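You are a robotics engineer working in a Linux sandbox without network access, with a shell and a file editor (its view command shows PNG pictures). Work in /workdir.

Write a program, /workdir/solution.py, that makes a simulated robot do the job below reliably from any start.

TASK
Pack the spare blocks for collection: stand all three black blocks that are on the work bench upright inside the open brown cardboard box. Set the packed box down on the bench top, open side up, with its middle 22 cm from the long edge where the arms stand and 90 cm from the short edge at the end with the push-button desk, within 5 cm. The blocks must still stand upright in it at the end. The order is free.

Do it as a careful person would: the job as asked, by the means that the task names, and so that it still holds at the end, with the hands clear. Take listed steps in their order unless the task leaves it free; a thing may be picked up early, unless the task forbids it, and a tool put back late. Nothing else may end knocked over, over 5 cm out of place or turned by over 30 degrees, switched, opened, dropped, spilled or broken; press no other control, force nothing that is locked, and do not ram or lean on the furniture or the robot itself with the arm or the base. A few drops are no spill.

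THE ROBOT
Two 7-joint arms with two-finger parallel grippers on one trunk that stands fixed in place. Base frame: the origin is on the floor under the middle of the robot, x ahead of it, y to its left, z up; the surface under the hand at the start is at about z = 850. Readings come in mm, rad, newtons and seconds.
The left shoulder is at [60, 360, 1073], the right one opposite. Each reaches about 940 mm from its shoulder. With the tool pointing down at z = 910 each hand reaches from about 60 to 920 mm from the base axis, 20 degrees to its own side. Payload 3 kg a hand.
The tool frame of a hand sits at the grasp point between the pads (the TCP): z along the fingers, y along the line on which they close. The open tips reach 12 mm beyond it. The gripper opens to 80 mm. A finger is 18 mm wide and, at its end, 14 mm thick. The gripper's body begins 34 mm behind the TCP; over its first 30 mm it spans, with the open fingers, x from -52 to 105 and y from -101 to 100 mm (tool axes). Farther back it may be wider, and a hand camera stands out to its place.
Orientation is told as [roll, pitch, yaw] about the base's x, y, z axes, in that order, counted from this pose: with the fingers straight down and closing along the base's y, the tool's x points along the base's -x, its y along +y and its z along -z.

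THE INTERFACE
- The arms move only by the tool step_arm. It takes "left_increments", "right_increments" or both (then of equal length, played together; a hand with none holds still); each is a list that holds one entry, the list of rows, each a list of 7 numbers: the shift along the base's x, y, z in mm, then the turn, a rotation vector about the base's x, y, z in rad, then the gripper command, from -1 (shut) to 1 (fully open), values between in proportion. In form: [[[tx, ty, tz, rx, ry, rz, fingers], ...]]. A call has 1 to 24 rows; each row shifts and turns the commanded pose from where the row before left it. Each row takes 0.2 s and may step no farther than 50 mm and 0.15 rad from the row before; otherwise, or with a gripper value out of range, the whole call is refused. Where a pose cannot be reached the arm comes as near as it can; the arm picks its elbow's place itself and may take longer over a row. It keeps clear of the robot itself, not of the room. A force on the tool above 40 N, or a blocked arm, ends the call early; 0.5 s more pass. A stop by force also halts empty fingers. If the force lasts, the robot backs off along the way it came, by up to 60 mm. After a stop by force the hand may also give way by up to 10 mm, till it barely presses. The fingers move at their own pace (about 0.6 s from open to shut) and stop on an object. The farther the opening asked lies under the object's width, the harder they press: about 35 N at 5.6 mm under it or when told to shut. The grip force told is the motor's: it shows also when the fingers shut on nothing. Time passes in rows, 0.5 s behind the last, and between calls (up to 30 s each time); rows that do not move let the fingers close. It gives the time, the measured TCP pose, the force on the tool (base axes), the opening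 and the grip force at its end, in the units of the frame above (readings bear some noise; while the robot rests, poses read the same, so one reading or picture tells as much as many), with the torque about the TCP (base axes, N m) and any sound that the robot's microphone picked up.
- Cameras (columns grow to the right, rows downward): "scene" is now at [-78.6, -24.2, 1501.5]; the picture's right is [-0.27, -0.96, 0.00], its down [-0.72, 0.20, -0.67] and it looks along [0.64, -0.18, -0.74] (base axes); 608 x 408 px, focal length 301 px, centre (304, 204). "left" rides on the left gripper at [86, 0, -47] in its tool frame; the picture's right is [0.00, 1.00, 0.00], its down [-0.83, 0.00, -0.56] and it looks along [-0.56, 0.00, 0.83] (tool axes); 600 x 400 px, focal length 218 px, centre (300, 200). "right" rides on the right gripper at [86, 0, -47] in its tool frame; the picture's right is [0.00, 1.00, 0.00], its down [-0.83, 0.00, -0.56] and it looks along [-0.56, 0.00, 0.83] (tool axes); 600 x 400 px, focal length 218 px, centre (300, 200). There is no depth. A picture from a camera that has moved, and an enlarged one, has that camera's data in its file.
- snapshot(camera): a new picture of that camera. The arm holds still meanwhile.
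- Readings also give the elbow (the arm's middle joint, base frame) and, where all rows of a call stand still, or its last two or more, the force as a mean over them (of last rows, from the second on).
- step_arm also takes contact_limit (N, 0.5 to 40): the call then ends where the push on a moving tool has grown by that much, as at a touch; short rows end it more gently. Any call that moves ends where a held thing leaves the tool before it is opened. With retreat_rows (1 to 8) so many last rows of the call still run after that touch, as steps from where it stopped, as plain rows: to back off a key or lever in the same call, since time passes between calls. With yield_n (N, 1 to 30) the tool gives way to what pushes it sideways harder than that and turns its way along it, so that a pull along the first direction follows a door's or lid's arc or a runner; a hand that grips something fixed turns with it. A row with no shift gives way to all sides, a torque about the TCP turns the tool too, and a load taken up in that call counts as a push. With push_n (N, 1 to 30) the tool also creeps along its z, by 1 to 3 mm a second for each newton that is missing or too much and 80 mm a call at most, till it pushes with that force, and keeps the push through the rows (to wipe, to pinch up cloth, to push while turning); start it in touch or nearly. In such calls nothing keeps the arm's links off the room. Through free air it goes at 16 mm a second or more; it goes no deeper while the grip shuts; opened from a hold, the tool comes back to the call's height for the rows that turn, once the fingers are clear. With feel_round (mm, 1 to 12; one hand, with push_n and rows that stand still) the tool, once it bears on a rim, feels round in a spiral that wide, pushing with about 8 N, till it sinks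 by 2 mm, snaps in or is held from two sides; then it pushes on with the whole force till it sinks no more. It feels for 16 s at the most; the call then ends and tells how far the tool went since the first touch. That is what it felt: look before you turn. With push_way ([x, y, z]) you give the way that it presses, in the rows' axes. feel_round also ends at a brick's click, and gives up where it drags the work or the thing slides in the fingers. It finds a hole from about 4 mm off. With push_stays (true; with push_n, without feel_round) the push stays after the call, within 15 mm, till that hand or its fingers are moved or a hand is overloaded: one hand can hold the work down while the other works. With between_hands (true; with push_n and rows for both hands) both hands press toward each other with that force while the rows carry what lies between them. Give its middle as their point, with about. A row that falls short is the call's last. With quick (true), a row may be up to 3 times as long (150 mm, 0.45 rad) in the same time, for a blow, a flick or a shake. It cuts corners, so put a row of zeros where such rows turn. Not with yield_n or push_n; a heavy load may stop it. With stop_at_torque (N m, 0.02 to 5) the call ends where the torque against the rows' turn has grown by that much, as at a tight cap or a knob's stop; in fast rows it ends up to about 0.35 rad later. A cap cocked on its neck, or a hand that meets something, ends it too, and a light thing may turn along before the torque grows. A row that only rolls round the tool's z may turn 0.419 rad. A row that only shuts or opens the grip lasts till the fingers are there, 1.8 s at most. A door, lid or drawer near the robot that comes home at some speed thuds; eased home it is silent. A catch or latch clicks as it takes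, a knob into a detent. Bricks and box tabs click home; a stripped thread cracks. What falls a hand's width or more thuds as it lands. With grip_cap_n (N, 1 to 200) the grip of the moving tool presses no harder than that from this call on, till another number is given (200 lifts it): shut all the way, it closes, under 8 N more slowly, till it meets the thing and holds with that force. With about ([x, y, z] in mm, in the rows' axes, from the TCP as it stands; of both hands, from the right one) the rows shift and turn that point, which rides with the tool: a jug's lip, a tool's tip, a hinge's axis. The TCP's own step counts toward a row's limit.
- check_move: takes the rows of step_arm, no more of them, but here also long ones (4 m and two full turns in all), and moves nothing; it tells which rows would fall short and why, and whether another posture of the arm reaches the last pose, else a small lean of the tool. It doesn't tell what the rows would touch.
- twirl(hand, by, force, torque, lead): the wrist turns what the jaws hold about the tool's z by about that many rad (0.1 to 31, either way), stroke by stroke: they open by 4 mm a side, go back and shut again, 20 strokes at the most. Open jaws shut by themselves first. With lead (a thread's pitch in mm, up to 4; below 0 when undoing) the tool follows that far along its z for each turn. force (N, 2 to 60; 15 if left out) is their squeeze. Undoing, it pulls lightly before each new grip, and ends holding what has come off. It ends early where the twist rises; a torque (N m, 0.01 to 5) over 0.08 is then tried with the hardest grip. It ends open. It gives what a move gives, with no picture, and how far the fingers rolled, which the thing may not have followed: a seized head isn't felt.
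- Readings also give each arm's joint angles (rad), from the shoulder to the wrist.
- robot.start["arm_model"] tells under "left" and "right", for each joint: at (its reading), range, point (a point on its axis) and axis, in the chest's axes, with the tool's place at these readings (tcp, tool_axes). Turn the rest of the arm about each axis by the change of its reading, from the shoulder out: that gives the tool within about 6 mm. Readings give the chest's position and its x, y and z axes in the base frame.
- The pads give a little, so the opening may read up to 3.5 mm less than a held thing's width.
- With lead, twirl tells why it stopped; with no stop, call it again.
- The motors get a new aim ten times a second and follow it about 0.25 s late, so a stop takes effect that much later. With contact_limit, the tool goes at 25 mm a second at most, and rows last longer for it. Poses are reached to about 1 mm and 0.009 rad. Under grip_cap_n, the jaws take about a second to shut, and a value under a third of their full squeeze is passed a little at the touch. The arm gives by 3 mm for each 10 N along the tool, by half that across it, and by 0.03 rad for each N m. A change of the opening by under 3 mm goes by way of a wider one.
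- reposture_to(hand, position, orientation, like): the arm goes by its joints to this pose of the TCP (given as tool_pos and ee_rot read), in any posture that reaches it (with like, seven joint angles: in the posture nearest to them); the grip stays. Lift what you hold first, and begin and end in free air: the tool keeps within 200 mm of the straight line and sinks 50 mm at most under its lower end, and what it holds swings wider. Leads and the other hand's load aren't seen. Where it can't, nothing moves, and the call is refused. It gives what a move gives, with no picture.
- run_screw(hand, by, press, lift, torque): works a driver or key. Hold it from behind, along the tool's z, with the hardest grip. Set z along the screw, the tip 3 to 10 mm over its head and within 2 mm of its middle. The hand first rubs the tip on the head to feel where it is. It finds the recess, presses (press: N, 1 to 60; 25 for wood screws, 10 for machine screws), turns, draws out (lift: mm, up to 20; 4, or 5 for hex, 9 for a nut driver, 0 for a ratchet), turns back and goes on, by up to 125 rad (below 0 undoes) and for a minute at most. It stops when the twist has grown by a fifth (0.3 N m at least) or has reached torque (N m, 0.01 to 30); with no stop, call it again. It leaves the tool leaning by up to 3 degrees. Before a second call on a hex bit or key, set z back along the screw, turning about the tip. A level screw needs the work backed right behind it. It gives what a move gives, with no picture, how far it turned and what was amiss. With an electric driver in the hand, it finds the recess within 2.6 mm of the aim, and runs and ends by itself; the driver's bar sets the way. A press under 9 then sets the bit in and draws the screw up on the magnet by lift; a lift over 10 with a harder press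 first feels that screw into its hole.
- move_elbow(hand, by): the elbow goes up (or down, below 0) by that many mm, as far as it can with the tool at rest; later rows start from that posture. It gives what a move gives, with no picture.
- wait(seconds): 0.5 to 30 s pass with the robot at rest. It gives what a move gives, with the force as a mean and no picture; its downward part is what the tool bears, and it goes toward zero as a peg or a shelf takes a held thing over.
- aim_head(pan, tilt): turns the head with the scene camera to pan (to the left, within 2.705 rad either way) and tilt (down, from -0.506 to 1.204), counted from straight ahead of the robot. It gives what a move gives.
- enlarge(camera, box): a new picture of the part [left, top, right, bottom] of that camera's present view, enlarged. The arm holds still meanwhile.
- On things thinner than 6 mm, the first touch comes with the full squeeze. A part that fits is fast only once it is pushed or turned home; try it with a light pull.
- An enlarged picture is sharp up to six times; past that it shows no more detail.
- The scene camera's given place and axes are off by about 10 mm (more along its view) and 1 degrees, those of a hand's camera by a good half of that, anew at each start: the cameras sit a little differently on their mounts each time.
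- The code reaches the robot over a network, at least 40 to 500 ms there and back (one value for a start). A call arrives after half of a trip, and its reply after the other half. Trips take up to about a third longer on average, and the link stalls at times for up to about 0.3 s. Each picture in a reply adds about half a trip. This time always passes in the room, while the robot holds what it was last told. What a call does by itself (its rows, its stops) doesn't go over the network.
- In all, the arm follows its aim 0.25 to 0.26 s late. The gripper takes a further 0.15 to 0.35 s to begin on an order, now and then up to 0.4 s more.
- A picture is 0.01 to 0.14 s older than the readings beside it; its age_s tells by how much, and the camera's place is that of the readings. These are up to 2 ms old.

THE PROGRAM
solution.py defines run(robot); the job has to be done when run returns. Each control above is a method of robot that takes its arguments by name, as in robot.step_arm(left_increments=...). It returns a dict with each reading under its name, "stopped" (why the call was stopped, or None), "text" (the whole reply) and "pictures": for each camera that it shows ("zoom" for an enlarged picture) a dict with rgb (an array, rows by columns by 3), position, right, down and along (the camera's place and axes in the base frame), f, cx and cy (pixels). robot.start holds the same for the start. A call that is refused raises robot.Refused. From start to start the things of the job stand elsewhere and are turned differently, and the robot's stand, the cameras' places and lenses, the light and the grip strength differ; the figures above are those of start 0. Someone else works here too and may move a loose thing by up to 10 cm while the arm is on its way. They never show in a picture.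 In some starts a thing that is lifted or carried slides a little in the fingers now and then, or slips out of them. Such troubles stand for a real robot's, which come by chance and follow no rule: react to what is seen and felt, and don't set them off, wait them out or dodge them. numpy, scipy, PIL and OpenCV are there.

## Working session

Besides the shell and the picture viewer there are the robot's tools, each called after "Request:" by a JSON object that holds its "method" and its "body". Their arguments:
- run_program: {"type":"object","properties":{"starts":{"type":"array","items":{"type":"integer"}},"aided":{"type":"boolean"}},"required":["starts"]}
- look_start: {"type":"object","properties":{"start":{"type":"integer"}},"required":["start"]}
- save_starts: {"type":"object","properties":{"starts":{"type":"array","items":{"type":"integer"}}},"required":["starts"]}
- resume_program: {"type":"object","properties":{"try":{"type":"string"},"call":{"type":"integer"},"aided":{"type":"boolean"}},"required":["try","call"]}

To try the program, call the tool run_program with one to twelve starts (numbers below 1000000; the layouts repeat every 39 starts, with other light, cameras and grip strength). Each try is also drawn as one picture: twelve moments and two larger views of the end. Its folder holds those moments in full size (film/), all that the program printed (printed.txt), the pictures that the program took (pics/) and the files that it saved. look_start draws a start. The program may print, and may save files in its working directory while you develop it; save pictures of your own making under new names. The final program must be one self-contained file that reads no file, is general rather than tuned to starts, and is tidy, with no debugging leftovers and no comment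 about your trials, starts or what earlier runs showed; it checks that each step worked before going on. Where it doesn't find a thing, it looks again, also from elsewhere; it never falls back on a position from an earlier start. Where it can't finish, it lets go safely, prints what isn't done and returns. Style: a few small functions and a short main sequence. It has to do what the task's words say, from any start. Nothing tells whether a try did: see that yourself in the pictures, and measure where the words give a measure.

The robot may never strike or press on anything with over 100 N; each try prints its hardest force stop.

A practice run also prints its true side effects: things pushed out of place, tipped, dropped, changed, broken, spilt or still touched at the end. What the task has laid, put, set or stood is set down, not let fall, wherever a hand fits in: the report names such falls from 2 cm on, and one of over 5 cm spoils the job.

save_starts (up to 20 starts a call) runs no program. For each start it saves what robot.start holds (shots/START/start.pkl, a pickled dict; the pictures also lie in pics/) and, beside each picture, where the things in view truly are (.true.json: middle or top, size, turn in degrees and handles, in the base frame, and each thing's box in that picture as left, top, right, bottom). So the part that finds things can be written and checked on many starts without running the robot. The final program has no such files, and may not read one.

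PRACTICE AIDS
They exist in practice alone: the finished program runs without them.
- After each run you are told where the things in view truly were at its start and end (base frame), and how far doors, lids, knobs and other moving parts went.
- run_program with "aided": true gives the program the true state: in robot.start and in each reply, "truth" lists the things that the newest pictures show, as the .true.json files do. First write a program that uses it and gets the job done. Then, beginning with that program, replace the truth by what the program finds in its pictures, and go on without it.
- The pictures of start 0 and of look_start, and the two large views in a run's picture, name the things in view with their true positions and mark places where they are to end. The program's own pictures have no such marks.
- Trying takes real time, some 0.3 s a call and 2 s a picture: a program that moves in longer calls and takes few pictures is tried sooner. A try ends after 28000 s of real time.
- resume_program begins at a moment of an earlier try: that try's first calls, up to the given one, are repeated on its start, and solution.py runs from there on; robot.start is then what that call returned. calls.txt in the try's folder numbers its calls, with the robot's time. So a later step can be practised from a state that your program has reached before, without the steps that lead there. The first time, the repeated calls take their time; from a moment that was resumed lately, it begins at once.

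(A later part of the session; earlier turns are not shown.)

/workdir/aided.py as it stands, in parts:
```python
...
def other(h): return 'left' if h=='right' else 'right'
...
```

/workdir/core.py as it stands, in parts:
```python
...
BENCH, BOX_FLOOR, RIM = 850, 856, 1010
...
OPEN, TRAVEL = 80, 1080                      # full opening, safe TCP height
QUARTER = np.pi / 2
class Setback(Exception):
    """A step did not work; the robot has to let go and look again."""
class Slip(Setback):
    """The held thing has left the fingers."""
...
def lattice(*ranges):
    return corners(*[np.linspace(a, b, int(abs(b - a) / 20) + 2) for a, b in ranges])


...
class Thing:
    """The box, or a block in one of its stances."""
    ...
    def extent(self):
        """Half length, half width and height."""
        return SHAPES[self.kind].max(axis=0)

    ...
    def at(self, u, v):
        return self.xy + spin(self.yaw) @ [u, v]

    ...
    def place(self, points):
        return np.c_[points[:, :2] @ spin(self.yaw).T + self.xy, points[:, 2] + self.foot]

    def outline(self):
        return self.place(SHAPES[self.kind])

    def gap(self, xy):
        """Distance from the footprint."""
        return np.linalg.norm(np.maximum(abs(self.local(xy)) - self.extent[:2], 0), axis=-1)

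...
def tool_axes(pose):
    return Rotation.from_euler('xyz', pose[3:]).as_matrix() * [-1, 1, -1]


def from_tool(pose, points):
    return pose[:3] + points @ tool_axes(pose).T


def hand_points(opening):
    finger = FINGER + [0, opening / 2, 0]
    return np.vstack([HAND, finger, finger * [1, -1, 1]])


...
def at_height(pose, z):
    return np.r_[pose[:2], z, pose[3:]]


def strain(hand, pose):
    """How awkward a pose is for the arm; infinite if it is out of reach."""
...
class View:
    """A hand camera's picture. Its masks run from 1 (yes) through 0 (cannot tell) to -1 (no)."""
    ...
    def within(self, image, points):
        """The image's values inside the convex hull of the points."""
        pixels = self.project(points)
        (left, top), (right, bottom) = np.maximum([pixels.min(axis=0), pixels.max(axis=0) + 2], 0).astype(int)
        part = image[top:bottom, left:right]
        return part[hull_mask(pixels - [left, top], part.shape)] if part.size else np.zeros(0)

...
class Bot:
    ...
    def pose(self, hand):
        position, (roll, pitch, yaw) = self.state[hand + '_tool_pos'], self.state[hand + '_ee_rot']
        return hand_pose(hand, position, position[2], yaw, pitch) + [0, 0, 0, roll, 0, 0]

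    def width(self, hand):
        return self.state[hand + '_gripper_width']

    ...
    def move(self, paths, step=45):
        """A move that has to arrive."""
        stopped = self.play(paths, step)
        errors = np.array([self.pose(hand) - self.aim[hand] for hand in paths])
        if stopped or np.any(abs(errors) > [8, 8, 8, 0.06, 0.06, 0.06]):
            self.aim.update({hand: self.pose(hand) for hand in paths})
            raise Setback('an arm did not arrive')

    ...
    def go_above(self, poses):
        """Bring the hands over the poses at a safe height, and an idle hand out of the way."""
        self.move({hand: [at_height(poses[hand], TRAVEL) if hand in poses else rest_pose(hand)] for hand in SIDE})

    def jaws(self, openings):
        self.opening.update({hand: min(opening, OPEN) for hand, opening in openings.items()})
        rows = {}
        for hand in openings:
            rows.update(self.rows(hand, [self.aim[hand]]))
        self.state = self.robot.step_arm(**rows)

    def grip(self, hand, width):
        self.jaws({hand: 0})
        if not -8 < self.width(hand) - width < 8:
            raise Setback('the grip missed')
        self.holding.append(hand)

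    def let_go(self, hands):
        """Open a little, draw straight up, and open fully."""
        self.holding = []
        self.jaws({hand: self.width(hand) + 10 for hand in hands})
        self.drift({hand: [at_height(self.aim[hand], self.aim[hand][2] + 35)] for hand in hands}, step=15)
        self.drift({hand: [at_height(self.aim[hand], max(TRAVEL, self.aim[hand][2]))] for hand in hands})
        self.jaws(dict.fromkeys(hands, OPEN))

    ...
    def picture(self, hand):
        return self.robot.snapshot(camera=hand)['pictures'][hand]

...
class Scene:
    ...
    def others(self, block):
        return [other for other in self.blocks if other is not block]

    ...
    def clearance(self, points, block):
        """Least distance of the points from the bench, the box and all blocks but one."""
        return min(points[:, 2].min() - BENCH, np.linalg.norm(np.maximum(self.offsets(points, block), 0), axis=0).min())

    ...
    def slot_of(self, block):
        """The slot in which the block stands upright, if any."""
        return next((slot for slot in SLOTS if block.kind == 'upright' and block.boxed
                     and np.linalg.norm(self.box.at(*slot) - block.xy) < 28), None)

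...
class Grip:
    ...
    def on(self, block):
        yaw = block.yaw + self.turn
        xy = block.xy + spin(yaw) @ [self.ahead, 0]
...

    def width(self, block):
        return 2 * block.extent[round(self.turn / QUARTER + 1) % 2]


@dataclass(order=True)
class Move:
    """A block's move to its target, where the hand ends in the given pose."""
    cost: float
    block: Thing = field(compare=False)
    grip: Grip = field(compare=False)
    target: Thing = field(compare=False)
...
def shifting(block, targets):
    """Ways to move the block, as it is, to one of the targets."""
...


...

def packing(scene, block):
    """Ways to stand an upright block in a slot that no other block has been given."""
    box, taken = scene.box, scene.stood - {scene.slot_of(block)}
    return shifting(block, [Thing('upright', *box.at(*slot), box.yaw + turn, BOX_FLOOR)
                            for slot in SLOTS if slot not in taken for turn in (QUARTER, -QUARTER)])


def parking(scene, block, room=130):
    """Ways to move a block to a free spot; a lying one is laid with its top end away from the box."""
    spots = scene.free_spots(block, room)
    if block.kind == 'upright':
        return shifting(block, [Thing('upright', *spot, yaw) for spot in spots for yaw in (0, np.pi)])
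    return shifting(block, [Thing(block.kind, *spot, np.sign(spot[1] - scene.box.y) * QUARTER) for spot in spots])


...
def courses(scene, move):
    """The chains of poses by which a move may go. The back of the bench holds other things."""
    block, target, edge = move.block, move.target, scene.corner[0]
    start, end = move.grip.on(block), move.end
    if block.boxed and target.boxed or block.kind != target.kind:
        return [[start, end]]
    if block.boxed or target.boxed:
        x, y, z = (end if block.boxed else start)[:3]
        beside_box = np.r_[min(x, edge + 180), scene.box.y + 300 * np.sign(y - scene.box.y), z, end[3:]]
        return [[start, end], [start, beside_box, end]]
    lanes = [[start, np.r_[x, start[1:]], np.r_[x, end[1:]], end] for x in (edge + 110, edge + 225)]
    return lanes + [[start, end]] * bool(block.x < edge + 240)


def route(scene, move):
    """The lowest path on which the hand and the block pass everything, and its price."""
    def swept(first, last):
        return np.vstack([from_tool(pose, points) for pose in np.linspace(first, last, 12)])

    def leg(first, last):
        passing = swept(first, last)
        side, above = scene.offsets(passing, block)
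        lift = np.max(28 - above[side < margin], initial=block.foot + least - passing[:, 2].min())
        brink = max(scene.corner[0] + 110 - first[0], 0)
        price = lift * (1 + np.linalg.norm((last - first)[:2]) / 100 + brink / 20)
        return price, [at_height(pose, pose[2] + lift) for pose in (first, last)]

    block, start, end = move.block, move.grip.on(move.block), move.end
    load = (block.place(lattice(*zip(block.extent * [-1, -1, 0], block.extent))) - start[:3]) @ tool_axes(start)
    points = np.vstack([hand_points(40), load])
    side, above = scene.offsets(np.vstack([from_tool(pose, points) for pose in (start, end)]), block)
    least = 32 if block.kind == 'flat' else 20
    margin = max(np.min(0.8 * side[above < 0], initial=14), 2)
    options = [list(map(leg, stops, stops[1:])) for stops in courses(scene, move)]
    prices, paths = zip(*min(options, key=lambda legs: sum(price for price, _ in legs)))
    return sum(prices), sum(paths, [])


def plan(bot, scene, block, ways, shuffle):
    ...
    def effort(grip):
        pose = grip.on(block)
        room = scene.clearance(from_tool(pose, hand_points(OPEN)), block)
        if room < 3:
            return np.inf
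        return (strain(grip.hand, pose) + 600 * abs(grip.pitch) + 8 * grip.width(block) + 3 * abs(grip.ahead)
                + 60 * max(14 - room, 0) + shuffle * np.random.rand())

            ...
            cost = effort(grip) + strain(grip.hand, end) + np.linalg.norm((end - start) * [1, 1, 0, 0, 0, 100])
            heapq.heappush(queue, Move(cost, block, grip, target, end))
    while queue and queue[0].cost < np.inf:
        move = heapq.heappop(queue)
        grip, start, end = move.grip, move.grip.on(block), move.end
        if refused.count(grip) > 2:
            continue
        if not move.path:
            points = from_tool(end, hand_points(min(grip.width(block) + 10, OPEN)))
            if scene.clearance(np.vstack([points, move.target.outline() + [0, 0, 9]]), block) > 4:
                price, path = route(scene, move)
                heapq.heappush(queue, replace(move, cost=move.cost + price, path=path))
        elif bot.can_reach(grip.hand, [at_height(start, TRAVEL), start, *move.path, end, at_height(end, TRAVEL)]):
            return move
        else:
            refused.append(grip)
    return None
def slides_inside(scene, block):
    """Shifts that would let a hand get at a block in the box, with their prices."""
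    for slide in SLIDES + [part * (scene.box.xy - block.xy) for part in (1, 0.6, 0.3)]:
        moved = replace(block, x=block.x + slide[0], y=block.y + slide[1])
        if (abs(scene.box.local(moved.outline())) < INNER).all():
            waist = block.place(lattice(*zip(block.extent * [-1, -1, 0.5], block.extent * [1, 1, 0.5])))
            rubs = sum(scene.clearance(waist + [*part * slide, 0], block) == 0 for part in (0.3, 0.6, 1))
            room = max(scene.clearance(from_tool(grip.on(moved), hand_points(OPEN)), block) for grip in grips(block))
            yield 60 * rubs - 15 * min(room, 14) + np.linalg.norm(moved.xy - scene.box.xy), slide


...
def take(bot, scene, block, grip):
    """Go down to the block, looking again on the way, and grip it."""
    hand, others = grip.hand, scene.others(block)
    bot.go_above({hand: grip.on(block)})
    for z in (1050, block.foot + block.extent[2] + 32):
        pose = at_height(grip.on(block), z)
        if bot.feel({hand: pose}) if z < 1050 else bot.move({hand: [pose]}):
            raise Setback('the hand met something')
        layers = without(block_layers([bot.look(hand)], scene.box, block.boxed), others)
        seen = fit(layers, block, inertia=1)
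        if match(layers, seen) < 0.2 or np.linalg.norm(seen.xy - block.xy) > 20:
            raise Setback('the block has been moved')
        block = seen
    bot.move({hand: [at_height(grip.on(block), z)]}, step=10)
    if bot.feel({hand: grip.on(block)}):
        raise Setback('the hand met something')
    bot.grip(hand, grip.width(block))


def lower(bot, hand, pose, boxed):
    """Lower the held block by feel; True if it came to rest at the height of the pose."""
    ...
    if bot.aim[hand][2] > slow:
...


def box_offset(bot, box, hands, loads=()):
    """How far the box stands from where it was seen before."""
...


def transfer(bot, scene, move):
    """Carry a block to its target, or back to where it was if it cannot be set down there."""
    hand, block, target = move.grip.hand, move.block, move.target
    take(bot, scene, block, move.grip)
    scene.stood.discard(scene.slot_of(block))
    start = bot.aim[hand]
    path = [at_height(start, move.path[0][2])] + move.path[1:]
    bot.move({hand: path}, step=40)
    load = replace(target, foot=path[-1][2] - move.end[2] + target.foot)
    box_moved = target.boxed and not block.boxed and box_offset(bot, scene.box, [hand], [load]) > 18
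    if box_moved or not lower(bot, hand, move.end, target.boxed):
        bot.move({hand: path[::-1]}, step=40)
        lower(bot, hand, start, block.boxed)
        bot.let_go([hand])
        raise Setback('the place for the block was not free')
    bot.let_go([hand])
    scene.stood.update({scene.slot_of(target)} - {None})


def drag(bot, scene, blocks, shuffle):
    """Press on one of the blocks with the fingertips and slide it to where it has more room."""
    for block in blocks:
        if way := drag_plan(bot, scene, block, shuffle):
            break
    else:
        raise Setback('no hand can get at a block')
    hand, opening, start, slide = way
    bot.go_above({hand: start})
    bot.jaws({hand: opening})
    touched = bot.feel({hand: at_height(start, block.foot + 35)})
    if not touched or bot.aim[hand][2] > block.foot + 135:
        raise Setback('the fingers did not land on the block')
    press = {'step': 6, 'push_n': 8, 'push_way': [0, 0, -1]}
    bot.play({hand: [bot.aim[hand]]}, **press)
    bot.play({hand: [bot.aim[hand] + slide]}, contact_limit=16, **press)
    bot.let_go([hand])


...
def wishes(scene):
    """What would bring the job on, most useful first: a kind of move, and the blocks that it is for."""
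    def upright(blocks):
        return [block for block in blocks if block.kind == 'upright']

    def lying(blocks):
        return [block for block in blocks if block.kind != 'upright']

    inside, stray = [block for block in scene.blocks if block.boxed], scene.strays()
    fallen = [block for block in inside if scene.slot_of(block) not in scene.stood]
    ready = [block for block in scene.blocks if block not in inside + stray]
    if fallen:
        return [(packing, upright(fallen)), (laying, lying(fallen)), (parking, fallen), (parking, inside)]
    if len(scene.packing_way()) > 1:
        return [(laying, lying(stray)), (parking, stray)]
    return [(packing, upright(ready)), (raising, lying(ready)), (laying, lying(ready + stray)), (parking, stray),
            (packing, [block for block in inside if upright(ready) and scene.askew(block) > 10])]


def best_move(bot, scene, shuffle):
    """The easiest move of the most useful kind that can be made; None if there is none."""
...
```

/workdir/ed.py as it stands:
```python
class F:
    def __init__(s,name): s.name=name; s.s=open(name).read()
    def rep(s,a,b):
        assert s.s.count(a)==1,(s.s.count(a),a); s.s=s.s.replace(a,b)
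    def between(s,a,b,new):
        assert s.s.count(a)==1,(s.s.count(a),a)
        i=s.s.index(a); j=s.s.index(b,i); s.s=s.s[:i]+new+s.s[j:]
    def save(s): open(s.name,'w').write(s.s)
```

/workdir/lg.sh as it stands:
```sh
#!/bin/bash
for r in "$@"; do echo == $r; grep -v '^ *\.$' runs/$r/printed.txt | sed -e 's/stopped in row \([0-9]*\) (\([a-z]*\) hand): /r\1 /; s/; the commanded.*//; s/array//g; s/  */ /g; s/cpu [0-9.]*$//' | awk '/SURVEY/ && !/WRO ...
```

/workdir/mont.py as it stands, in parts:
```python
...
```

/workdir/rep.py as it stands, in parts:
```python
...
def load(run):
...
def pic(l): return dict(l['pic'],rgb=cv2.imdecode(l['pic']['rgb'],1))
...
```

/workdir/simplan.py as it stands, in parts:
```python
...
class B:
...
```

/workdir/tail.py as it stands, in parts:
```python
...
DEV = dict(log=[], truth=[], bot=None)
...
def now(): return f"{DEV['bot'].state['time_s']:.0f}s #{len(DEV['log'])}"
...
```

```bash
cd /workdir && cat > a_.py <<'EOF'
from rep import *
for f in sorted(glob.glob('runs/*/**/log.pkl',recursive=True)):
  run=f.split('/')[1]
  if int(run[:3])<13: continue
  try: D=load(run)
  except Exception as e: print(run,'skip'); continue
  out=[]
  for i,l in enumerate(D['log']):
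    if 30<l['width']<75 and l['pose'][2]>1080:
        b=[t for t in l['truth'] if t['name']=='black block' and t['centre'][2]>950]
        if not b: continue
        v=View(pic(l),D['cams'][l['cam']]); p=l['pose']
        o=Thing('upright',p[0],p[1],p[5]+QUARTER*(l['width']>50),p[2]-73).outline()
        d=max(range(-10,40,3),key=lambda d:v.within(v.dark,o-[0,0,d]).sum())
        out.append(f"{p[2]-b[0]['centre'][2]-25:.0f}>{d}"+('!' if abs(p[4])>.1 else ''))
  print(run,' '.join(out))
EOF
OMP_NUM_THREADS=1 python a_.py;  grep -E '^[0-9]' fz1.txt | grep False; python - <<'EOF'
import re
T=open('fz1.txt').read()
for e in re.split(r'\n(?=\d)',T):
    L=e.strip().split('\n')
    if 'False' in L[0]:
        print(L[0]); print('\n'.join(L[-12:]))
EOF
```

```text
013_start0 2>2 1>-1 0>-1 1>-1
013_start2 1>-1 6>5! 1>-1
013_start5 -1>-4 0>-1 1>-4
014_start0 2>2 1>-1 0>-1
014_start2 2>-1 1>2 2>-1
014_start5 0>-1 2>-1 2>2
015_start1 1>2 2>2 -0>-4
015_start23 3>5 1>2 0>2
015_start25 0>-1 3>2 1>-4 -1>-4
015_start3 0>-1 1>-1 1>-1
015_start4 
018_start1 skip
018_start3 skip
019_start12 2>-1 0>-1 1>-1 2>2 1>-1 0>-1 -0>-1 1>-1 2>2 0>-1 -0>-1
019_start17 -3>-4 3>2 -3>-4 -2>-4 1>-1 2>2
019_start22 1>2 -2>-4
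020_start18 1>-4 2>2 -2>-4
020_start6 1>2 0>-1 2>2
020_start7 -1>-4 -3>-4 -0>-4
025_start10 2>2 -0>-1 -1>-1
025_start11 2>2 -1>-1 -1>-1
025_start8 0>-1 0>2 0>-1
025_start9 -3>-4 2>-1 -2>-4
027_start13 -1>-1 -1>-4 2>-1 0>-4 24>26 -1>-4
030_start14 -1>-1 -0>-1 -0>-1
030_start15 -1>-4 1>-1 -2>-4
030_start16 4>2 -2>-4 30>29 0>-1 1>-1 2>-1
216 False 18 slips 3 drags 8 21s
219 False 17 slips 1 drags 8 11s
246 False 15 slips 1 drags 8 15s
274 False 20 slips 5 drags 8 9s
321 False 17 slips 2 drags 8 10s
333 False 17 slips 3 drags 8 9s
216 False 18 slips 3 drags 8 21s
    <upright 474 -562 176>><upright 521 -51 0 in>
    slip<upright 410 293 81>><flat 431 265 244>
    slip<flat 431 265 244>><upright 439 450 240>
    drag<upright 439 450 240>><upright 489 450 240>
    drag<upright 489 450 240>><upright 489 350 240>
    drag<upright 489 350 240>><upright 464 393 240>
    drag<upright 464 393 240>><upright 489 350 240>
    drag<upright 489 350 240>><upright 489 450 240>
    drag<upright 489 450 240>><upright 489 400 240>
    drag<upright 489 400 240>><upright 464 356 240>
    drag<upright 464 356 240>><upright 489 400 240>
    END <box 565 -51 90> [<upright 610 -79 -1 in>, <upright 517 -49 -2 in>, <upright 489 400 240>]
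219 False 17 slips 1 drags 8 11s
    <upright 419 227 -4>><upright 518 -98 0 in>
    <upright 421 402 -3>><upright 606 -62 0 in>
    <flat 422 -576 -90>><upright 422 -576 0>
    drag<upright 422 -569 -4>><upright 447 -526 -4>
    drag<upright 447 -526 -4>><upright 422 -569 -4>
    drag<upright 422 -569 -4>><upright 422 -669 -4>
    drag<upright 422 -669 -4>><upright 422 -769 -4>
    drag<upright 422 -769 -4>><upright 422 -819 -4>
    drag<upright 422 -819 -4>><upright 472 -733 -4>
    drag<upright 472 -733 -4>><upright 422 -733 -4>
    drag<upright 422 -733 -4>><upright 422 -633 -4>
    END <box 562 -98 90> [<upright 515 -98 1 in>, <upright 606 -68 -5 in>, <upright 422 -633 -4>]
246 False 15 slips 1 drags 8 15s
    <upright 463 -354 177>><upright 599 -83 180 in>
    <upright 467 283 -5>><upright 599 -11 0 in>
    slip<upright 478 -497 4>><on edge 534 -79 253 in>
    drag<on edge 534 -79 253 in>><on edge 538 -74 253 in>
    drag<on edge 538 -74 253 in>><on edge 538 -74 253 in>
    drag<on edge 538 -74 253 in>><on edge 538 -74 253 in>
    drag<on edge 538 -74 253 in>><on edge 513 -117 253 in>
    drag<on edge 513 -117 253 in>><on edge 535 -80 253 in>
    drag<on edge 535 -80 253 in>><on edge 537 -76 253 in>
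    drag<on edge 537 -76 253 in>><on edge 537 -76 253 in>
    drag<on edge 537 -76 253 in>><on edge 512 -120 253 in>
    END <box 555 -47 90> [<upright 597 -83 184 in>, <upright 601 -9 2 in>, <on edge 512 -120 253 in>]
274 False 20 slips 5 drags 8 9s
    slip<flat 426 -351 84>><flat 453 -506 316>
    slip<flat 453 -506 316>><upright 419 -518 248>
    <upright 419 -518 248>><upright 470 -525 180>
    drag<upright 468 -526 181>><upright 493 -483 181>
    drag<upright 493 -483 181>><upright 493 -583 181>
    drag<upright 493 -583 181>><upright 493 -483 181>
    drag<upright 493 -483 181>><upright 493 -433 181>
    drag<upright 493 -433 181>><upright 493 -483 181>
    drag<upright 493 -483 181>><upright 443 -396 181>
    drag<upright 443 -396 181>><upright 468 -439 181>
    drag<upright 468 -439 181>><upright 468 -539 181>
    END <box 561 -49 90> [<upright 600 -20 178 in>, <upright 521 -50 180 in>, <upright 468 -539 181>]
321 False 17 slips 2 drags 8 10s
    <upright 425 -380 179>><upright 596 -87 180 in>
    <upright 420 280 2>><upright 596 -15 0 in>
    slip<upright 420 -555 176>><flat 365 -100 259>
    drag<flat 365 -100 259>><flat 322 -75 259>
    drag<flat 322 -75 259>><flat 322 -125 259>
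    drag<flat 322 -125 259>><flat 322 -75 259>
    drag<flat 322 -75 259>><flat 322 -25 259>
    drag<flat 322 -25 259>><flat 347 19 259>
    drag<flat 347 19 259>><flat 322 62 259>
    drag<flat 322 62 259>><flat 322 112 259>
    drag<flat 322 112 259>><flat 347 155 259>
    END <box 552 -51 90> [<upright 599 -83 180 in>, <upright 599 -13 -5 in>, <flat 347 155 259>]
333 False 17 slips 3 drags 8 9s
    <upright 484 -489 185>><upright 511 -45 0 in>
    slip<upright 524 471 227>><upright 520 40 125 in>
    <upright 600 -80 180 in>><upright 520 -350 180>
    drag<upright 520 40 125 in>><upright 531 21 125 in>
    drag<upright 531 21 125 in>><upright 531 21 125 in>
    drag<upright 531 21 125 in>><upright 531 21 125 in>
    drag<upright 531 21 125 in>><upright 536 18 125 in>
    drag<upright 536 18 125 in>><upright 536 18 125 in>
    drag<upright 536 18 125 in>><upright 536 18 125 in>
    drag<upright 536 18 125 in>><upright 536 18 125 in>
    drag<upright 536 18 125 in>><upright 536 18 125 in>
    END <box 555 -45 90> [<upright 511 -44 3 in>, <upright 519 -350 183>, <upright 536 18 125 in>]
```

```bash
cd /workdir && cat > /tmp/e.py <<'EOF'
import sys; sys.path.append('/workdir')
from ed import F
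f = F('core.py')
f.rep('''        return 2 * block.extent[round(self.turn / QUARTER + 1) % 2]
''', '''        return 2 * block.extent[round(self.turn / QUARTER + 1) % 2]

    def snug(self, block):
        """The least opening with which the fingers pass the block."""
        return min(self.width(block) + 12, OPEN)

    def body(self, block):
        return from_tool(self.on(block), hand_points(self.snug(block)))
''')
f.rep('''        pose = grip.on(block)
        room = scene.clearance(from_tool(pose, hand_points(OPEN)), block)
        if room < 3:
            return np.inf
        return (strain(grip.hand, pose) + 600''', '''        room = scene.clearance(grip.body(block), block)
        if room < 3:
            return np.inf
        return (strain(grip.hand, grip.on(block)) + 600''')
f.rep("scene.clearance(from_tool(grip.on(moved), hand_points(OPEN)), block) for grip", "scene.clearance(grip.body(moved), block) for grip")
f.rep("hand_points(min(grip.width(block) + 10, OPEN)))", "hand_points(grip.snug(block) - 2))")
f.between("def packing(scene, block):", "def parking(", '''def packing(scene, block, spread=1.0):
    """Ways to stand an upright block in a slot that no other block has been given."""
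    box, taken = scene.box, scene.stood - {scene.slot_of(block)}
    return shifting(block, [Thing('upright', *box.at(spread * u, spread * v), box.yaw + turn, BOX_FLOOR)
                            for u, v in SLOTS if (u, v) not in taken for turn in (QUARTER, -QUARTER)])


def squeezing(scene, block):
    """Ways to pack the block a little nearer to the walls."""
    return packing(scene, block, spread=1.15)


''')
f.rep('''    return [(packing, upright(ready)), (raising, lying(ready)), (laying, lying(ready + stray)), (parking, stray),
            (packing,''', '''    return [(packing, upright(ready)), (squeezing, upright(ready)), (raising, lying(ready)),
            (laying, lying(ready + stray)), (parking, stray),
            (packing,''')
f.rep('''        beside_box = np.r_[min(x, edge + 180), scene.box.y + 300 * np.sign(y - scene.box.y), z, end[3:]]
        return [[start, end], [start, beside_box, end]]
''', '''        beside_box = np.r_[min(x, edge + 180), scene.box.y + 300 * np.sign(y - scene.box.y), z, end[3:]]
        free = all(other.gap(beside_box) > 100 for other in scene.others(block))
        return [[start, end]] + [[start, beside_box, end]] * free
''')
f.rep('''    bot.go_above({hand: grip.on(block)})
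    for z in''', '''    bot.go_above({hand: grip.on(block)})
    if scene.clearance(from_tool(grip.on(block), hand_points(OPEN)), block) < 14:
        bot.jaws({hand: grip.snug(block)})
    for z in''')
f.between("def transfer(bot, scene, move):", "def drag(bot", '''def sag(bot, hand, load):
    """How far the load, an outline in the tool's axes, has slid down in the fingers."""
    view, outline = View(bot.picture(hand), bot.cameras[hand]), from_tool(bot.pose(hand), load)
    return max(range(-10, 40, 3), key=lambda drop: view.within(view.dark, outline - [0, 0, drop]).sum())


def carry_over_rim(bot, scene, move, path):
    """Carry the block over its slot, as long as it sits well in the fingers; True if the box is still there."""
    hand, target = move.grip.hand, move.target
    for poses in filter(len, (path[:-2], path[-2:-1])):
        bot.move({hand: poses}, step=40)
        if sag(bot, hand, to_tool(move.end, target.outline())) > 12:
            raise Slip('the block has slid in the fingers')
    bot.move({hand: path[-1:]}, step=40)
    load = replace(target, foot=target.foot + path[-1][2] - move.end[2])
    return box_offset(bot, scene.box, [hand], [load]) < 18


def transfer(bot, scene, move):
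    """Carry a block to its target, or back to where it was if it cannot be set down there."""
    hand, block, target = move.grip.hand, move.block, move.target
    take(bot, scene, block, move.grip)
    scene.stood.discard(scene.slot_of(block))
    start, free = bot.aim[hand], True
    path = [at_height(start, move.path[0][2])] + move.path[1:]
    if target.boxed and not block.boxed:
        free = carry_over_rim(bot, scene, move, path)
    else:
        bot.move({hand: path}, step=40)
    if not free or not lower(bot, hand, move.end, target.boxed):
        bot.move({hand: path[::-1]}, step=40)
        lower(bot, hand, start, block.boxed)
        bot.let_go([hand])
        raise Setback('the place for the block was not free')
    bot.let_go([hand])
    scene.stood.update({scene.slot_of(target)} - {None})


''')
f.rep('''def hand_points(opening):''', '''def to_tool(pose, points):
    return (points - pose[:3]) @ tool_axes(pose)


def hand_points(opening):''')
f.rep("load = (block.place(lattice(*zip(block.extent * [-1, -1, 0], block.extent))) - start[:3]) @ tool_axes(start)", "load = to_tool(start, block.place(lattice(*zip(block.extent * [-1, -1, 0], block.extent))))")
f.save()
f = F('tail.py')
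f.s += '''_sag = sag
def sag(bot, hand, load):
    old, DEV['tag'] = DEV.get('tag'), 'sag'; r = _sag(bot, hand, load); DEV['tag'] = old
    T = [round(bot.pose(hand)[2] - t['centre'][2] - 25) for t in DEV['truth'] if t['name'] == 'black block' and np.linalg.norm(bot.pose(hand)[:2] - t['centre'][:2]) < 30]
    if r > 5 or T and abs(T[0] - r) > 5: print(now(), '  SAG', r, T)
    return r
'''
f.save()
EOF
python /tmp/e.py; cat > a_.py <<'EOF'
from fuzz import *
for s in (216,219,246,274,321,333):
    sc=pickle.load(open(f'/tmp/fz{s}.pkl','rb')); m=best_move(B(),sc,0); print(s,m and (m.block,m.grip,m.target))
EOF
OMP_NUM_THREADS=1 python a_.py;  export OMP_NUM_THREADS=1; (nohup nice python fuzz.py 400 700 > fz1.txt 2>&1 &); cat core.py tail.py > solution.py
```

```text
216 (<upright 489 400 240>, Grip(hand='left', ahead=0, height=np.float64(73.0), turn=np.float64(3.141592653589793), pitch=0), <upright 616 -10 180 in>)
219 (<upright 422 -633 -4>, Grip(hand='right', ahead=0, height=np.float64(73.0), turn=np.float64(0.0), pitch=0), <upright 613 -139 0 in>)
246 (<upright 597 -83 184 in>, Grip(hand='right', ahead=0, height=np.float64(73.0), turn=np.float64(3.141592653589793), pitch=0), <upright 470 -350 180>)
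274 (<upright 468 -539 181>, Grip(hand='right', ahead=0, height=np.float64(73.0), turn=np.float64(3.141592653589793), pitch=0), <upright 612 -91 180 in>)
321 (<flat 347 155 259>, Grip(hand='left', ahead=-22, height=np.float64(22.0), turn=np.float64(0.0), pitch=0), <flat 420 420 90>)
333 (<upright 536 18 125 in>, Grip(hand='right', ahead=0, height=np.float64(78.0), turn=np.float64(0.0), pitch=-0.35), <upright 490 280 0>)
```

Request:
{"method": "run_program", "body": {"starts": [16,13], "aided": true}}

```text
start 16: the program ran to its end; ended at 702 s after 359 calls; force stops 0; side effects: none; picture: runs/032_start16/film.png
truly, at the start (base frame, mm): black block middle [377.0, 111.0, 898.0], turned -140.0 degrees; black block middle [329.0, -66.0, 898.0], turned 16.0 degrees; black block middle [385.0, -374.0, 898.0], turned -150.0 degrees; open cardboard box middle [719.0, -147.0, 930.0], turned -30.0 degrees; work bench top [710.0, 150.0, 850.0], turned -90.0 degrees; pivot bush middle [648.0, -422.0, 863.0], turned -70.0 degrees; plug gauge middle [626.0, 238.0, 856.0], turned -78.0 degrees; pivot bush middle [652.0, -392.0, 863.0], turned -90.0 degrees; pivot bush middle [678.0, -408.0, 863.0], turned -50.0 degrees; pivot bush middle [677.0, -453.0, 864.0], turned -76.0 degrees; parts bin middle [710.0, -420.0, 885.0], turned -90.0 degrees; line start button middle [725.0, -575.0, 943.0], slid to -0.0 (shut 0.0, open 4.0); pivot bush middle [722.0, -384.0, 864.0], turned -131.0 degrees; pivot bush middle [724.0, -439.0, 864.0], turned 34.0 degrees; stop button middle [725.0, -670.0, 943.0], slid to -0.0 (shut 0.0, open 4.0); far belt button middle [815.0, -575.0, 943.0], slid to -0.0 (shut 0.0, open 4.0)
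truly, at the end (base frame, mm): black block middle [557.0, -18.0, 904.0], turned -180.0 degrees; ship carton top [513.0, -49.0, 856.0], turned -90.0 degrees; black block middle [558.0, -89.0, 904.0], turned 0.0 degrees; black block middle [479.0, -50.0, 904.0], turned 0.0 degrees; open cardboard box middle [510.0, -51.0, 930.0], turned -90.0 degrees; work bench top [710.0, 150.0, 850.0], turned -90.0 degrees; plug gauge middle [626.0, 238.0, 856.0], turned -78.0 degrees
truly, parts that move: line start button slides from 0 (shut) to 4 (open) mm: -0 at the start, -0 to -0 on the way, -0 at the end; stop button slides from 0 (shut) to 4 (open) mm: -0 at the start, -0 to -0 on the way, -0 at the end; far belt button slides from 0 (shut) to 4 (open) mm: -0 at the start, -0 to -0 on the way, -0 at the end; parts scale tare button slides from 0 (shut) to 2 (open) mm: -0 at the start, -0 to -0 on the way, -0 at the end; reset button slides from 0 (shut) to 4 (open) mm: -0 at the start, -0 to -0 on the way, -0 at the end; emergency stop button slides from 0 (shut) to 7 (open) mm: 0 at the start, 0 to 0 on the way, 0 at the end; line direction switch turns from -40 (shut) to 40 (open) degrees: -40 at the start, -40 to -40 on the way, -40 at the end; top bench drawer slides from 0 (shut) to 420 (open) mm: 0 at the start, 0 to 0 on the way, 0 at the end
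                                                                                                                                                                                                                                                                                                                                                                                                                                                                                                                                                                                                                                                                                                                                                                                                                                                                                                                                                                                                                                                                                                                                                                                                                                                                                                                                                                                                                                                                                                                                                                                                                                                                                                                                                                                                                                                                                                                                                                                                                                                                                                                                                                                                                                                                                                                                                                                                                                                                                                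                                                                                                  .

start 13: the program ran to its end; ended at 795 s after 413 calls; force stops 0; side effects: none; picture: runs/032_start13/film.png
truly, at the start (base frame, mm): black block middle [464.0, -14.0, 898.0], turned 48.0 degrees; black block middle [376.0, -248.0, 898.0], turned -133.0 degrees; black block middle [385.0, -384.0, 898.0], turned 21.0 degrees; open cardboard box middle [783.0, -121.0, 930.0], turned 175.0 degrees; work bench top [710.0, 100.0, 850.0], turned -90.0 degrees; plug gauge middle [626.0, 251.0, 856.0], turned -78.0 degrees; pivot bush middle [652.0, -442.0, 863.0], turned -90.0 degrees; pivot bush middle [648.0, -472.0, 863.0], turned -70.0 degrees; pivot bush middle [678.0, -458.0, 863.0], turned -50.0 degrees; pivot bush middle [677.0, -503.0, 864.0], turned -76.0 degrees; pivot bush middle [722.0, -435.0, 864.0], turned -131.0 degrees; parts bin middle [710.0, -470.0, 885.0], turned -90.0 degrees; pivot bush middle [724.0, -490.0, 864.0], turned 34.0 degrees; line start button middle [725.0, -625.0, 943.0], slid to -0.0 (shut 0.0, open 4.0)
truly, at the end (base frame, mm): black block middle [554.0, -62.0, 904.0], turned 0.0 degrees; ship carton top [513.0, -98.0, 856.0], turned 90.0 degrees; black block middle [557.0, -131.0, 904.0], turned 178.0 degrees; black block middle [472.0, -99.0, 904.0], turned 179.0 degrees; open cardboard box middle [515.0, -96.0, 930.0], turned 90.0 degrees; work bench top [710.0, 100.0, 850.0], turned -90.0 degrees; plug gauge middle [626.0, 251.0, 856.0], turned -78.0 degrees
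truly, parts that move: line start button slides from 0 (shut) to 4 (open) mm: -0 at the start, -0 to -0 on the way, -0 at the end; parts scale tare button slides from 0 (shut) to 2 (open) mm: -0 at the start, -0 to -0 on the way, -0 at the end; stop button slides from 0 (shut) to 4 (open) mm: -0 at the start, -0 to -0 on the way, -0 at the end; emergency stop button slides from 0 (shut) to 7 (open) mm: 0 at the start, 0 to 0 on the way, 0 at the end; reset button slides from 0 (shut) to 4 (open) mm: -0 at the start, -0 to -0 on the way, -0 at the end; far belt button slides from 0 (shut) to 4 (open) mm: -0 at the start, -0 to -0 on the way, -0 at the end; top bench drawer slides from 0 (shut) to 420 (open) mm: 0 at the start, 0 to 0 on the way, 0 at the end
                                                                                                                                                                                                                                                                                                                                                                                                                                                                                                                                                                                                                                                                                                                                                                                                                                                                                                                                                                                                                                                                                                                                                                                                                                                                                                                                                                                                                                                                                                                                                                                                                                                                                               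                                                                                                                                                                                                                                                                                                                                                                                                                                                                                                                                                                                                                                                                                                                                                                                                                                                                                                   .
```

```bash
cd /workdir; W=260 ./lg.sh 032_start16 032_start13; grep -E '^[0-9]' fz1.txt | awk '{n[$2]++} END {for (k in n) print k,n[k]}'; pgrep -af fuzz
```

```text
== 032_start16
12s #8 CAL [([-0.2, -0.41, 0.33], ([1.4, 1.3, 0.2])), ([-0.37, -0.06, -0.06], ([-0. , -2.5, 9.1]))] [ 292. -948.] goal error [2. 2.]
27s #13 SURVEY <box 721 -145 149> [<upright 329 -67 198>, <upright 378 111 42>, <upright 384 -375 29>] 
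27s #13 MOVE <upright 384 -375 29> [right a0 h73 t0 p0.00] -> <upright 472 -558 0> lifts [20] lane 180 
78s #20 SURVEY <box 721 -145 150> [<upright 470 -560 179>, <upright 329 -67 18>, <upright 377 111 42>] 
78s #20 MOVE <upright 377 111 42> [left a0 h73 t180 p0.00] -> <upright 442 282 0> lifts [20] lane 150 
126s #27 SURVEY <box 721 -145 150> [<upright 470 -560 -2>, <upright 442 279 4>, <upright 329 -67 196>] 
126s #27 MOVE <upright 329 -67 196> [right a0 h73 t180 p0.00] -> <upright 442 -383 180> lifts [20] lane 150 
168s #34 SURVEY <box 721 -145 150> [<upright 437 -385 -4>, <upright 470 -560 -1>, <upright 443 279 4>] 
168s #34 BOX <box 721 -145 150> <box 560 -48 90>
210s #40 SURVEY <box 558 -61 90> [<upright 441 -385 -3>, <upright 445 279 3>, <upright 472 -561 180>] 
210s #40 MOVE <upright 441 -385 -3> [right a0 h73 t0 p0.00] -> <upright 602 -96 0 in> lifts [14, 179] lane 149 
265s #50 SURVEY <box 558 -60 90> [<upright 445 280 3>, <upright 473 -561 1>, <upright 608 -98 -0 in>] 
265s #50 MOVE <upright 445 280 3> [left a0 h73 t0 p0.00] -> <upright 602 -24 -0 in> lifts [14, 179] lane 153 
289s #53 SAG 17 [18]
Looking again: the block has slid in the fingers.
289s #53 at [(([442.8, 237.9, 941.5, -0. , -0. , 0. ]), 36.1)] 
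307s #58 SURVEY <box 558 -60 90> [<upright 445 243 2>, <upright 473 -560 1>, <upright 607 -97 1 in>] 
307s #58 MOVE <upright 445 243 2> [left a0 h73 t0 p0.00] -> <upright 602 -24 0 in> lifts [179] lane 310 
Looking again: the load slipped.
334s #61 at [(([ 557. , 52.3, 1112.2, 0. , 0. , 0. ]), 0.0)] r8 the held thing left the tool
358s #68 SURVEY <box 558 -60 90> [<flat 477 263 89>, <upright 473 -560 2>, <upright 607 -97 0 in>] 
358s #68 MOVE <upright 473 -560 2> [right a0 h73 t0 p0.00] -> <upright 514 -60 180 in> lifts [14, 180] lane 180 
430s #80 SURVEY <box 558 -60 90> [<flat 477 264 90>, <upright 526 -60 -1 in>, <upright 605 -97 180 in>] 
430s #80 MOVE <flat 477 264 90> [left a0 h22 t180 p0.00] -> <flat 472 422 90> lifts [32] lane 180 
491s #89 SURVEY <box 559 -60 90> [<flat 473 426 90>, <upright 525 -59 180 in>, <upright 604 -97 -1 in>] 
491s #89 MOVE <flat 473 426 90> [left a25 h21 t0 p0.79] -> <upright 473 426 180> lifts [0] lane 181 
Looking again: the load slipped.
521s #91 at [(([471.3, 437. , 951. , 0. , 0. , 1.6]), 0.0)] r9 the held thing left the tool
550s #98 SURVEY <box 558 -60 90> [<upright 526 -60 -0 in>, <flat 471 423 93>, <upright 605 -97 179 in>] 
550s #98 MOVE <flat 471 423 93> [left a25 h21 t0 p0.79] -> <upright 471 423 183> lifts [0] lane 179 
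604s #105 SURVEY <box 559 -60 90> [<upright 471 423 184>, <upright 525 -59 180 in>, <upright 605 -97 0 in>] 
604s #105 MOVE <upright 471 423 184> [left a0 h73 t180 p0.00] -> <upright 602 -24 180 in> lifts [14, 179] lane 179 
632s #109 SAG -7 [0]
661s #115 SURVEY <box 558 -60 90> [<upright 527 -59 1 in>, <upright 601 -29 184 in>, <upright 603 -95 -1 in>] 
661s #115 BOX <box 558 -60 90> <box 512 -48 90>
702s #122 SURVEY <box 513 -50 90> [<upright 483 -50 0 in>, <upright 557 -20 4 in>, <upright 560 -86 179 in>] 
Done.
702s #122 END 
== 032_start13
12s #8 CAL [([0.4, 0.74, -0.86], ([-0.5, 1.4, -4. ])), ([-0.17, -0.07, 0.14], ([ 1.5, -4.2, 8. ]))] [ 292. -998.] goal error [2. 2.]
25s #13 SURVEY <box 785 -123 176> [<upright 464 -15 224>, <upright 377 -250 237>, <upright 383 -384 22>] 
25s #13 MOVE <upright 464 -15 224> [left a0 h73 t0 p0.00] -> <upright 442 232 180> lifts [20] lane 150 
73s #20 SURVEY <box 785 -123 176> [<upright 439 232 181>, <upright 378 -249 235>, <upright 383 -384 23>] 
73s #20 MOVE <upright 383 -384 23> [right a0 h73 t0 p0.00] -> <upright 442 -608 0> lifts [20] lane 150 
118s #27 SURVEY <box 784 -123 176> [<upright 439 232 180>, <upright 443 -610 175>, <upright 378 -250 58>] 
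118s #27 MOVE <upright 378 -250 58> [right a0 h73 t0 p0.00] -> <upright 442 -433 0> lifts [20] lane 150 
158s #34 SURVEY <box 785 -123 175> [<upright 439 232 179>, <upright 440 -432 -5>, <upright 443 -610 174>] 
158s #34 BOX <box 785 -123 175> <box 560 -98 90>
203s #40 SURVEY <box 562 -101 90> [<upright 443 -433 177>, <upright 442 232 3>, <upright 445 -612 -3>] 
203s #40 MOVE <upright 443 -433 177> [right a0 h73 t180 p0.00] -> <upright 606 -137 180 in> lifts [14, 179] lane 151 
257s #50 SURVEY <box 563 -101 90> [<upright 444 -612 -4>, <upright 443 232 2>, <upright 611 -138 182 in>] 
257s #50 MOVE <upright 443 232 2> [left a0 h73 t180 p0.00] -> <upright 519 -101 -0 in> lifts [14, 180] lane 151 
283s #53 SAG 14 [18]
Looking again: the block has slid in the fingers.
283s #53 at [(([441.8, 199.7, 943. , 0. , -0. , -3.1]), 37.2)] 
304s #58 SURVEY <box 563 -101 90> [<upright 444 -612 -3>, <upright 443 210 180>, <upright 610 -137 181 in>] 
304s #58 MOVE <upright 443 210 180> [left a0 h73 t0 p0.00] -> <upright 519 -101 180 in> lifts [180] lane 227 
Looking again: the load slipped.
334s #61 at [(([ 497.5, -15.8, 1115.5, -0. , -0. , -3.1]), 0.0)] r9 the held thing left the tool
362s #68 SURVEY <box 558 -110 93> [<on edge 323 73 195>, <upright 444 -612 177>, <upright 608 -142 181 in>] 
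362s #68 MOVE <upright 444 -612 177> [right a0 h73 t180 p0.00] -> <upright 514 -113 3 in> lifts [14, 180] lane 152 
388s #71 SAG 26 [23]
Looking again: the block has slid in the fingers.
388s #71 at [(([ 445.6, -411.6, 946.4, 0. , 0. , 3.2]), 35.5)] 
418s #78 SURVEY <box 558 -110 93> [<upright 464 -411 181>, <on edge 323 74 195>, <upright 608 -141 -0 in>] 
418s #78 MOVE <upright 464 -411 181> [right a0 h73 t0 p0.00] -> <upright 514 -113 183 in> lifts [180] lane 222 
Looking again: the load slipped.
447s #80 at [(([ 462. , -406.6, 1099.9, -0. , 0. , 3.2]), 0.0)] r7 the held thing left the tool
478s #87 SURVEY <box 558 -111 93> [<upright 461 -407 0>, <on edge 323 72 195>, <upright 607 -141 180 in>] 
478s #87 MOVE <upright 461 -407 0> [right a0 h73 t180 p0.00] -> <upright 514 -113 3 in> lifts [180] lane 222 
548s #98 SURVEY <box 558 -111 93> [<on edge 323 72 196>, <upright 518 -115 182 in>, <upright 604 -141 179 in>] 
548s #98 MOVE <on edge 323 72 196> [left a22 h49 t180 p0.00] -> <on edge 442 337 90> lifts [20] lane 150 
609s #107 SURVEY <box 558 -110 93> [<upright 518 -114 181 in>, <on edge 441 340 91>, <upright 605 -141 182 in>] 
609s #107 MOVE <on edge 441 340 91> [left a25 h56 t0 p0.79] -> <upright 441 340 91> lifts [30] lane 149 
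660s #114 SURVEY <box 558 -111 93> [<upright 442 342 93>, <upright 519 -114 1 in>, <upright 603 -141 -1 in>] 
660s #114 MOVE <upright 442 342 93> [left a0 h73 t180 p0.00] -> <upright 600 -72 183 in> lifts [14, 179] lane 150 
685s #117 SAG 29 [24]
Looking again: the block has slid in the fingers.
685s #117 at [(([440.6, 188.1, 946.5, -0. , 0. , 0.1]), 35.7)] 
702s #122 SURVEY <box 558 -110 93> [<upright 432 188 185>, <upright 604 -141 179 in>, <upright 518 -114 1 in>] 
702s #122 MOVE <upright 432 188 185> [right a0 h73 t180 p0.00] -> <upright 600 -72 183 in> lifts [179] lane 308 
756s #131 SURVEY <box 558 -110 93> [<upright 520 -114 182 in>, <upright 603 -140 178 in>, <upright 597 -74 11 in>] 
756s #131 BOX <box 558 -110 93> <box 512 -98 90>
795s #138 SURVEY <box 514 -97 90> [<upright 476 -99 180 in>, <upright 557 -128 176 in>, <upright 555 -64 7 in>] 
Done.
795s #138 END 
True 175
False 4
```

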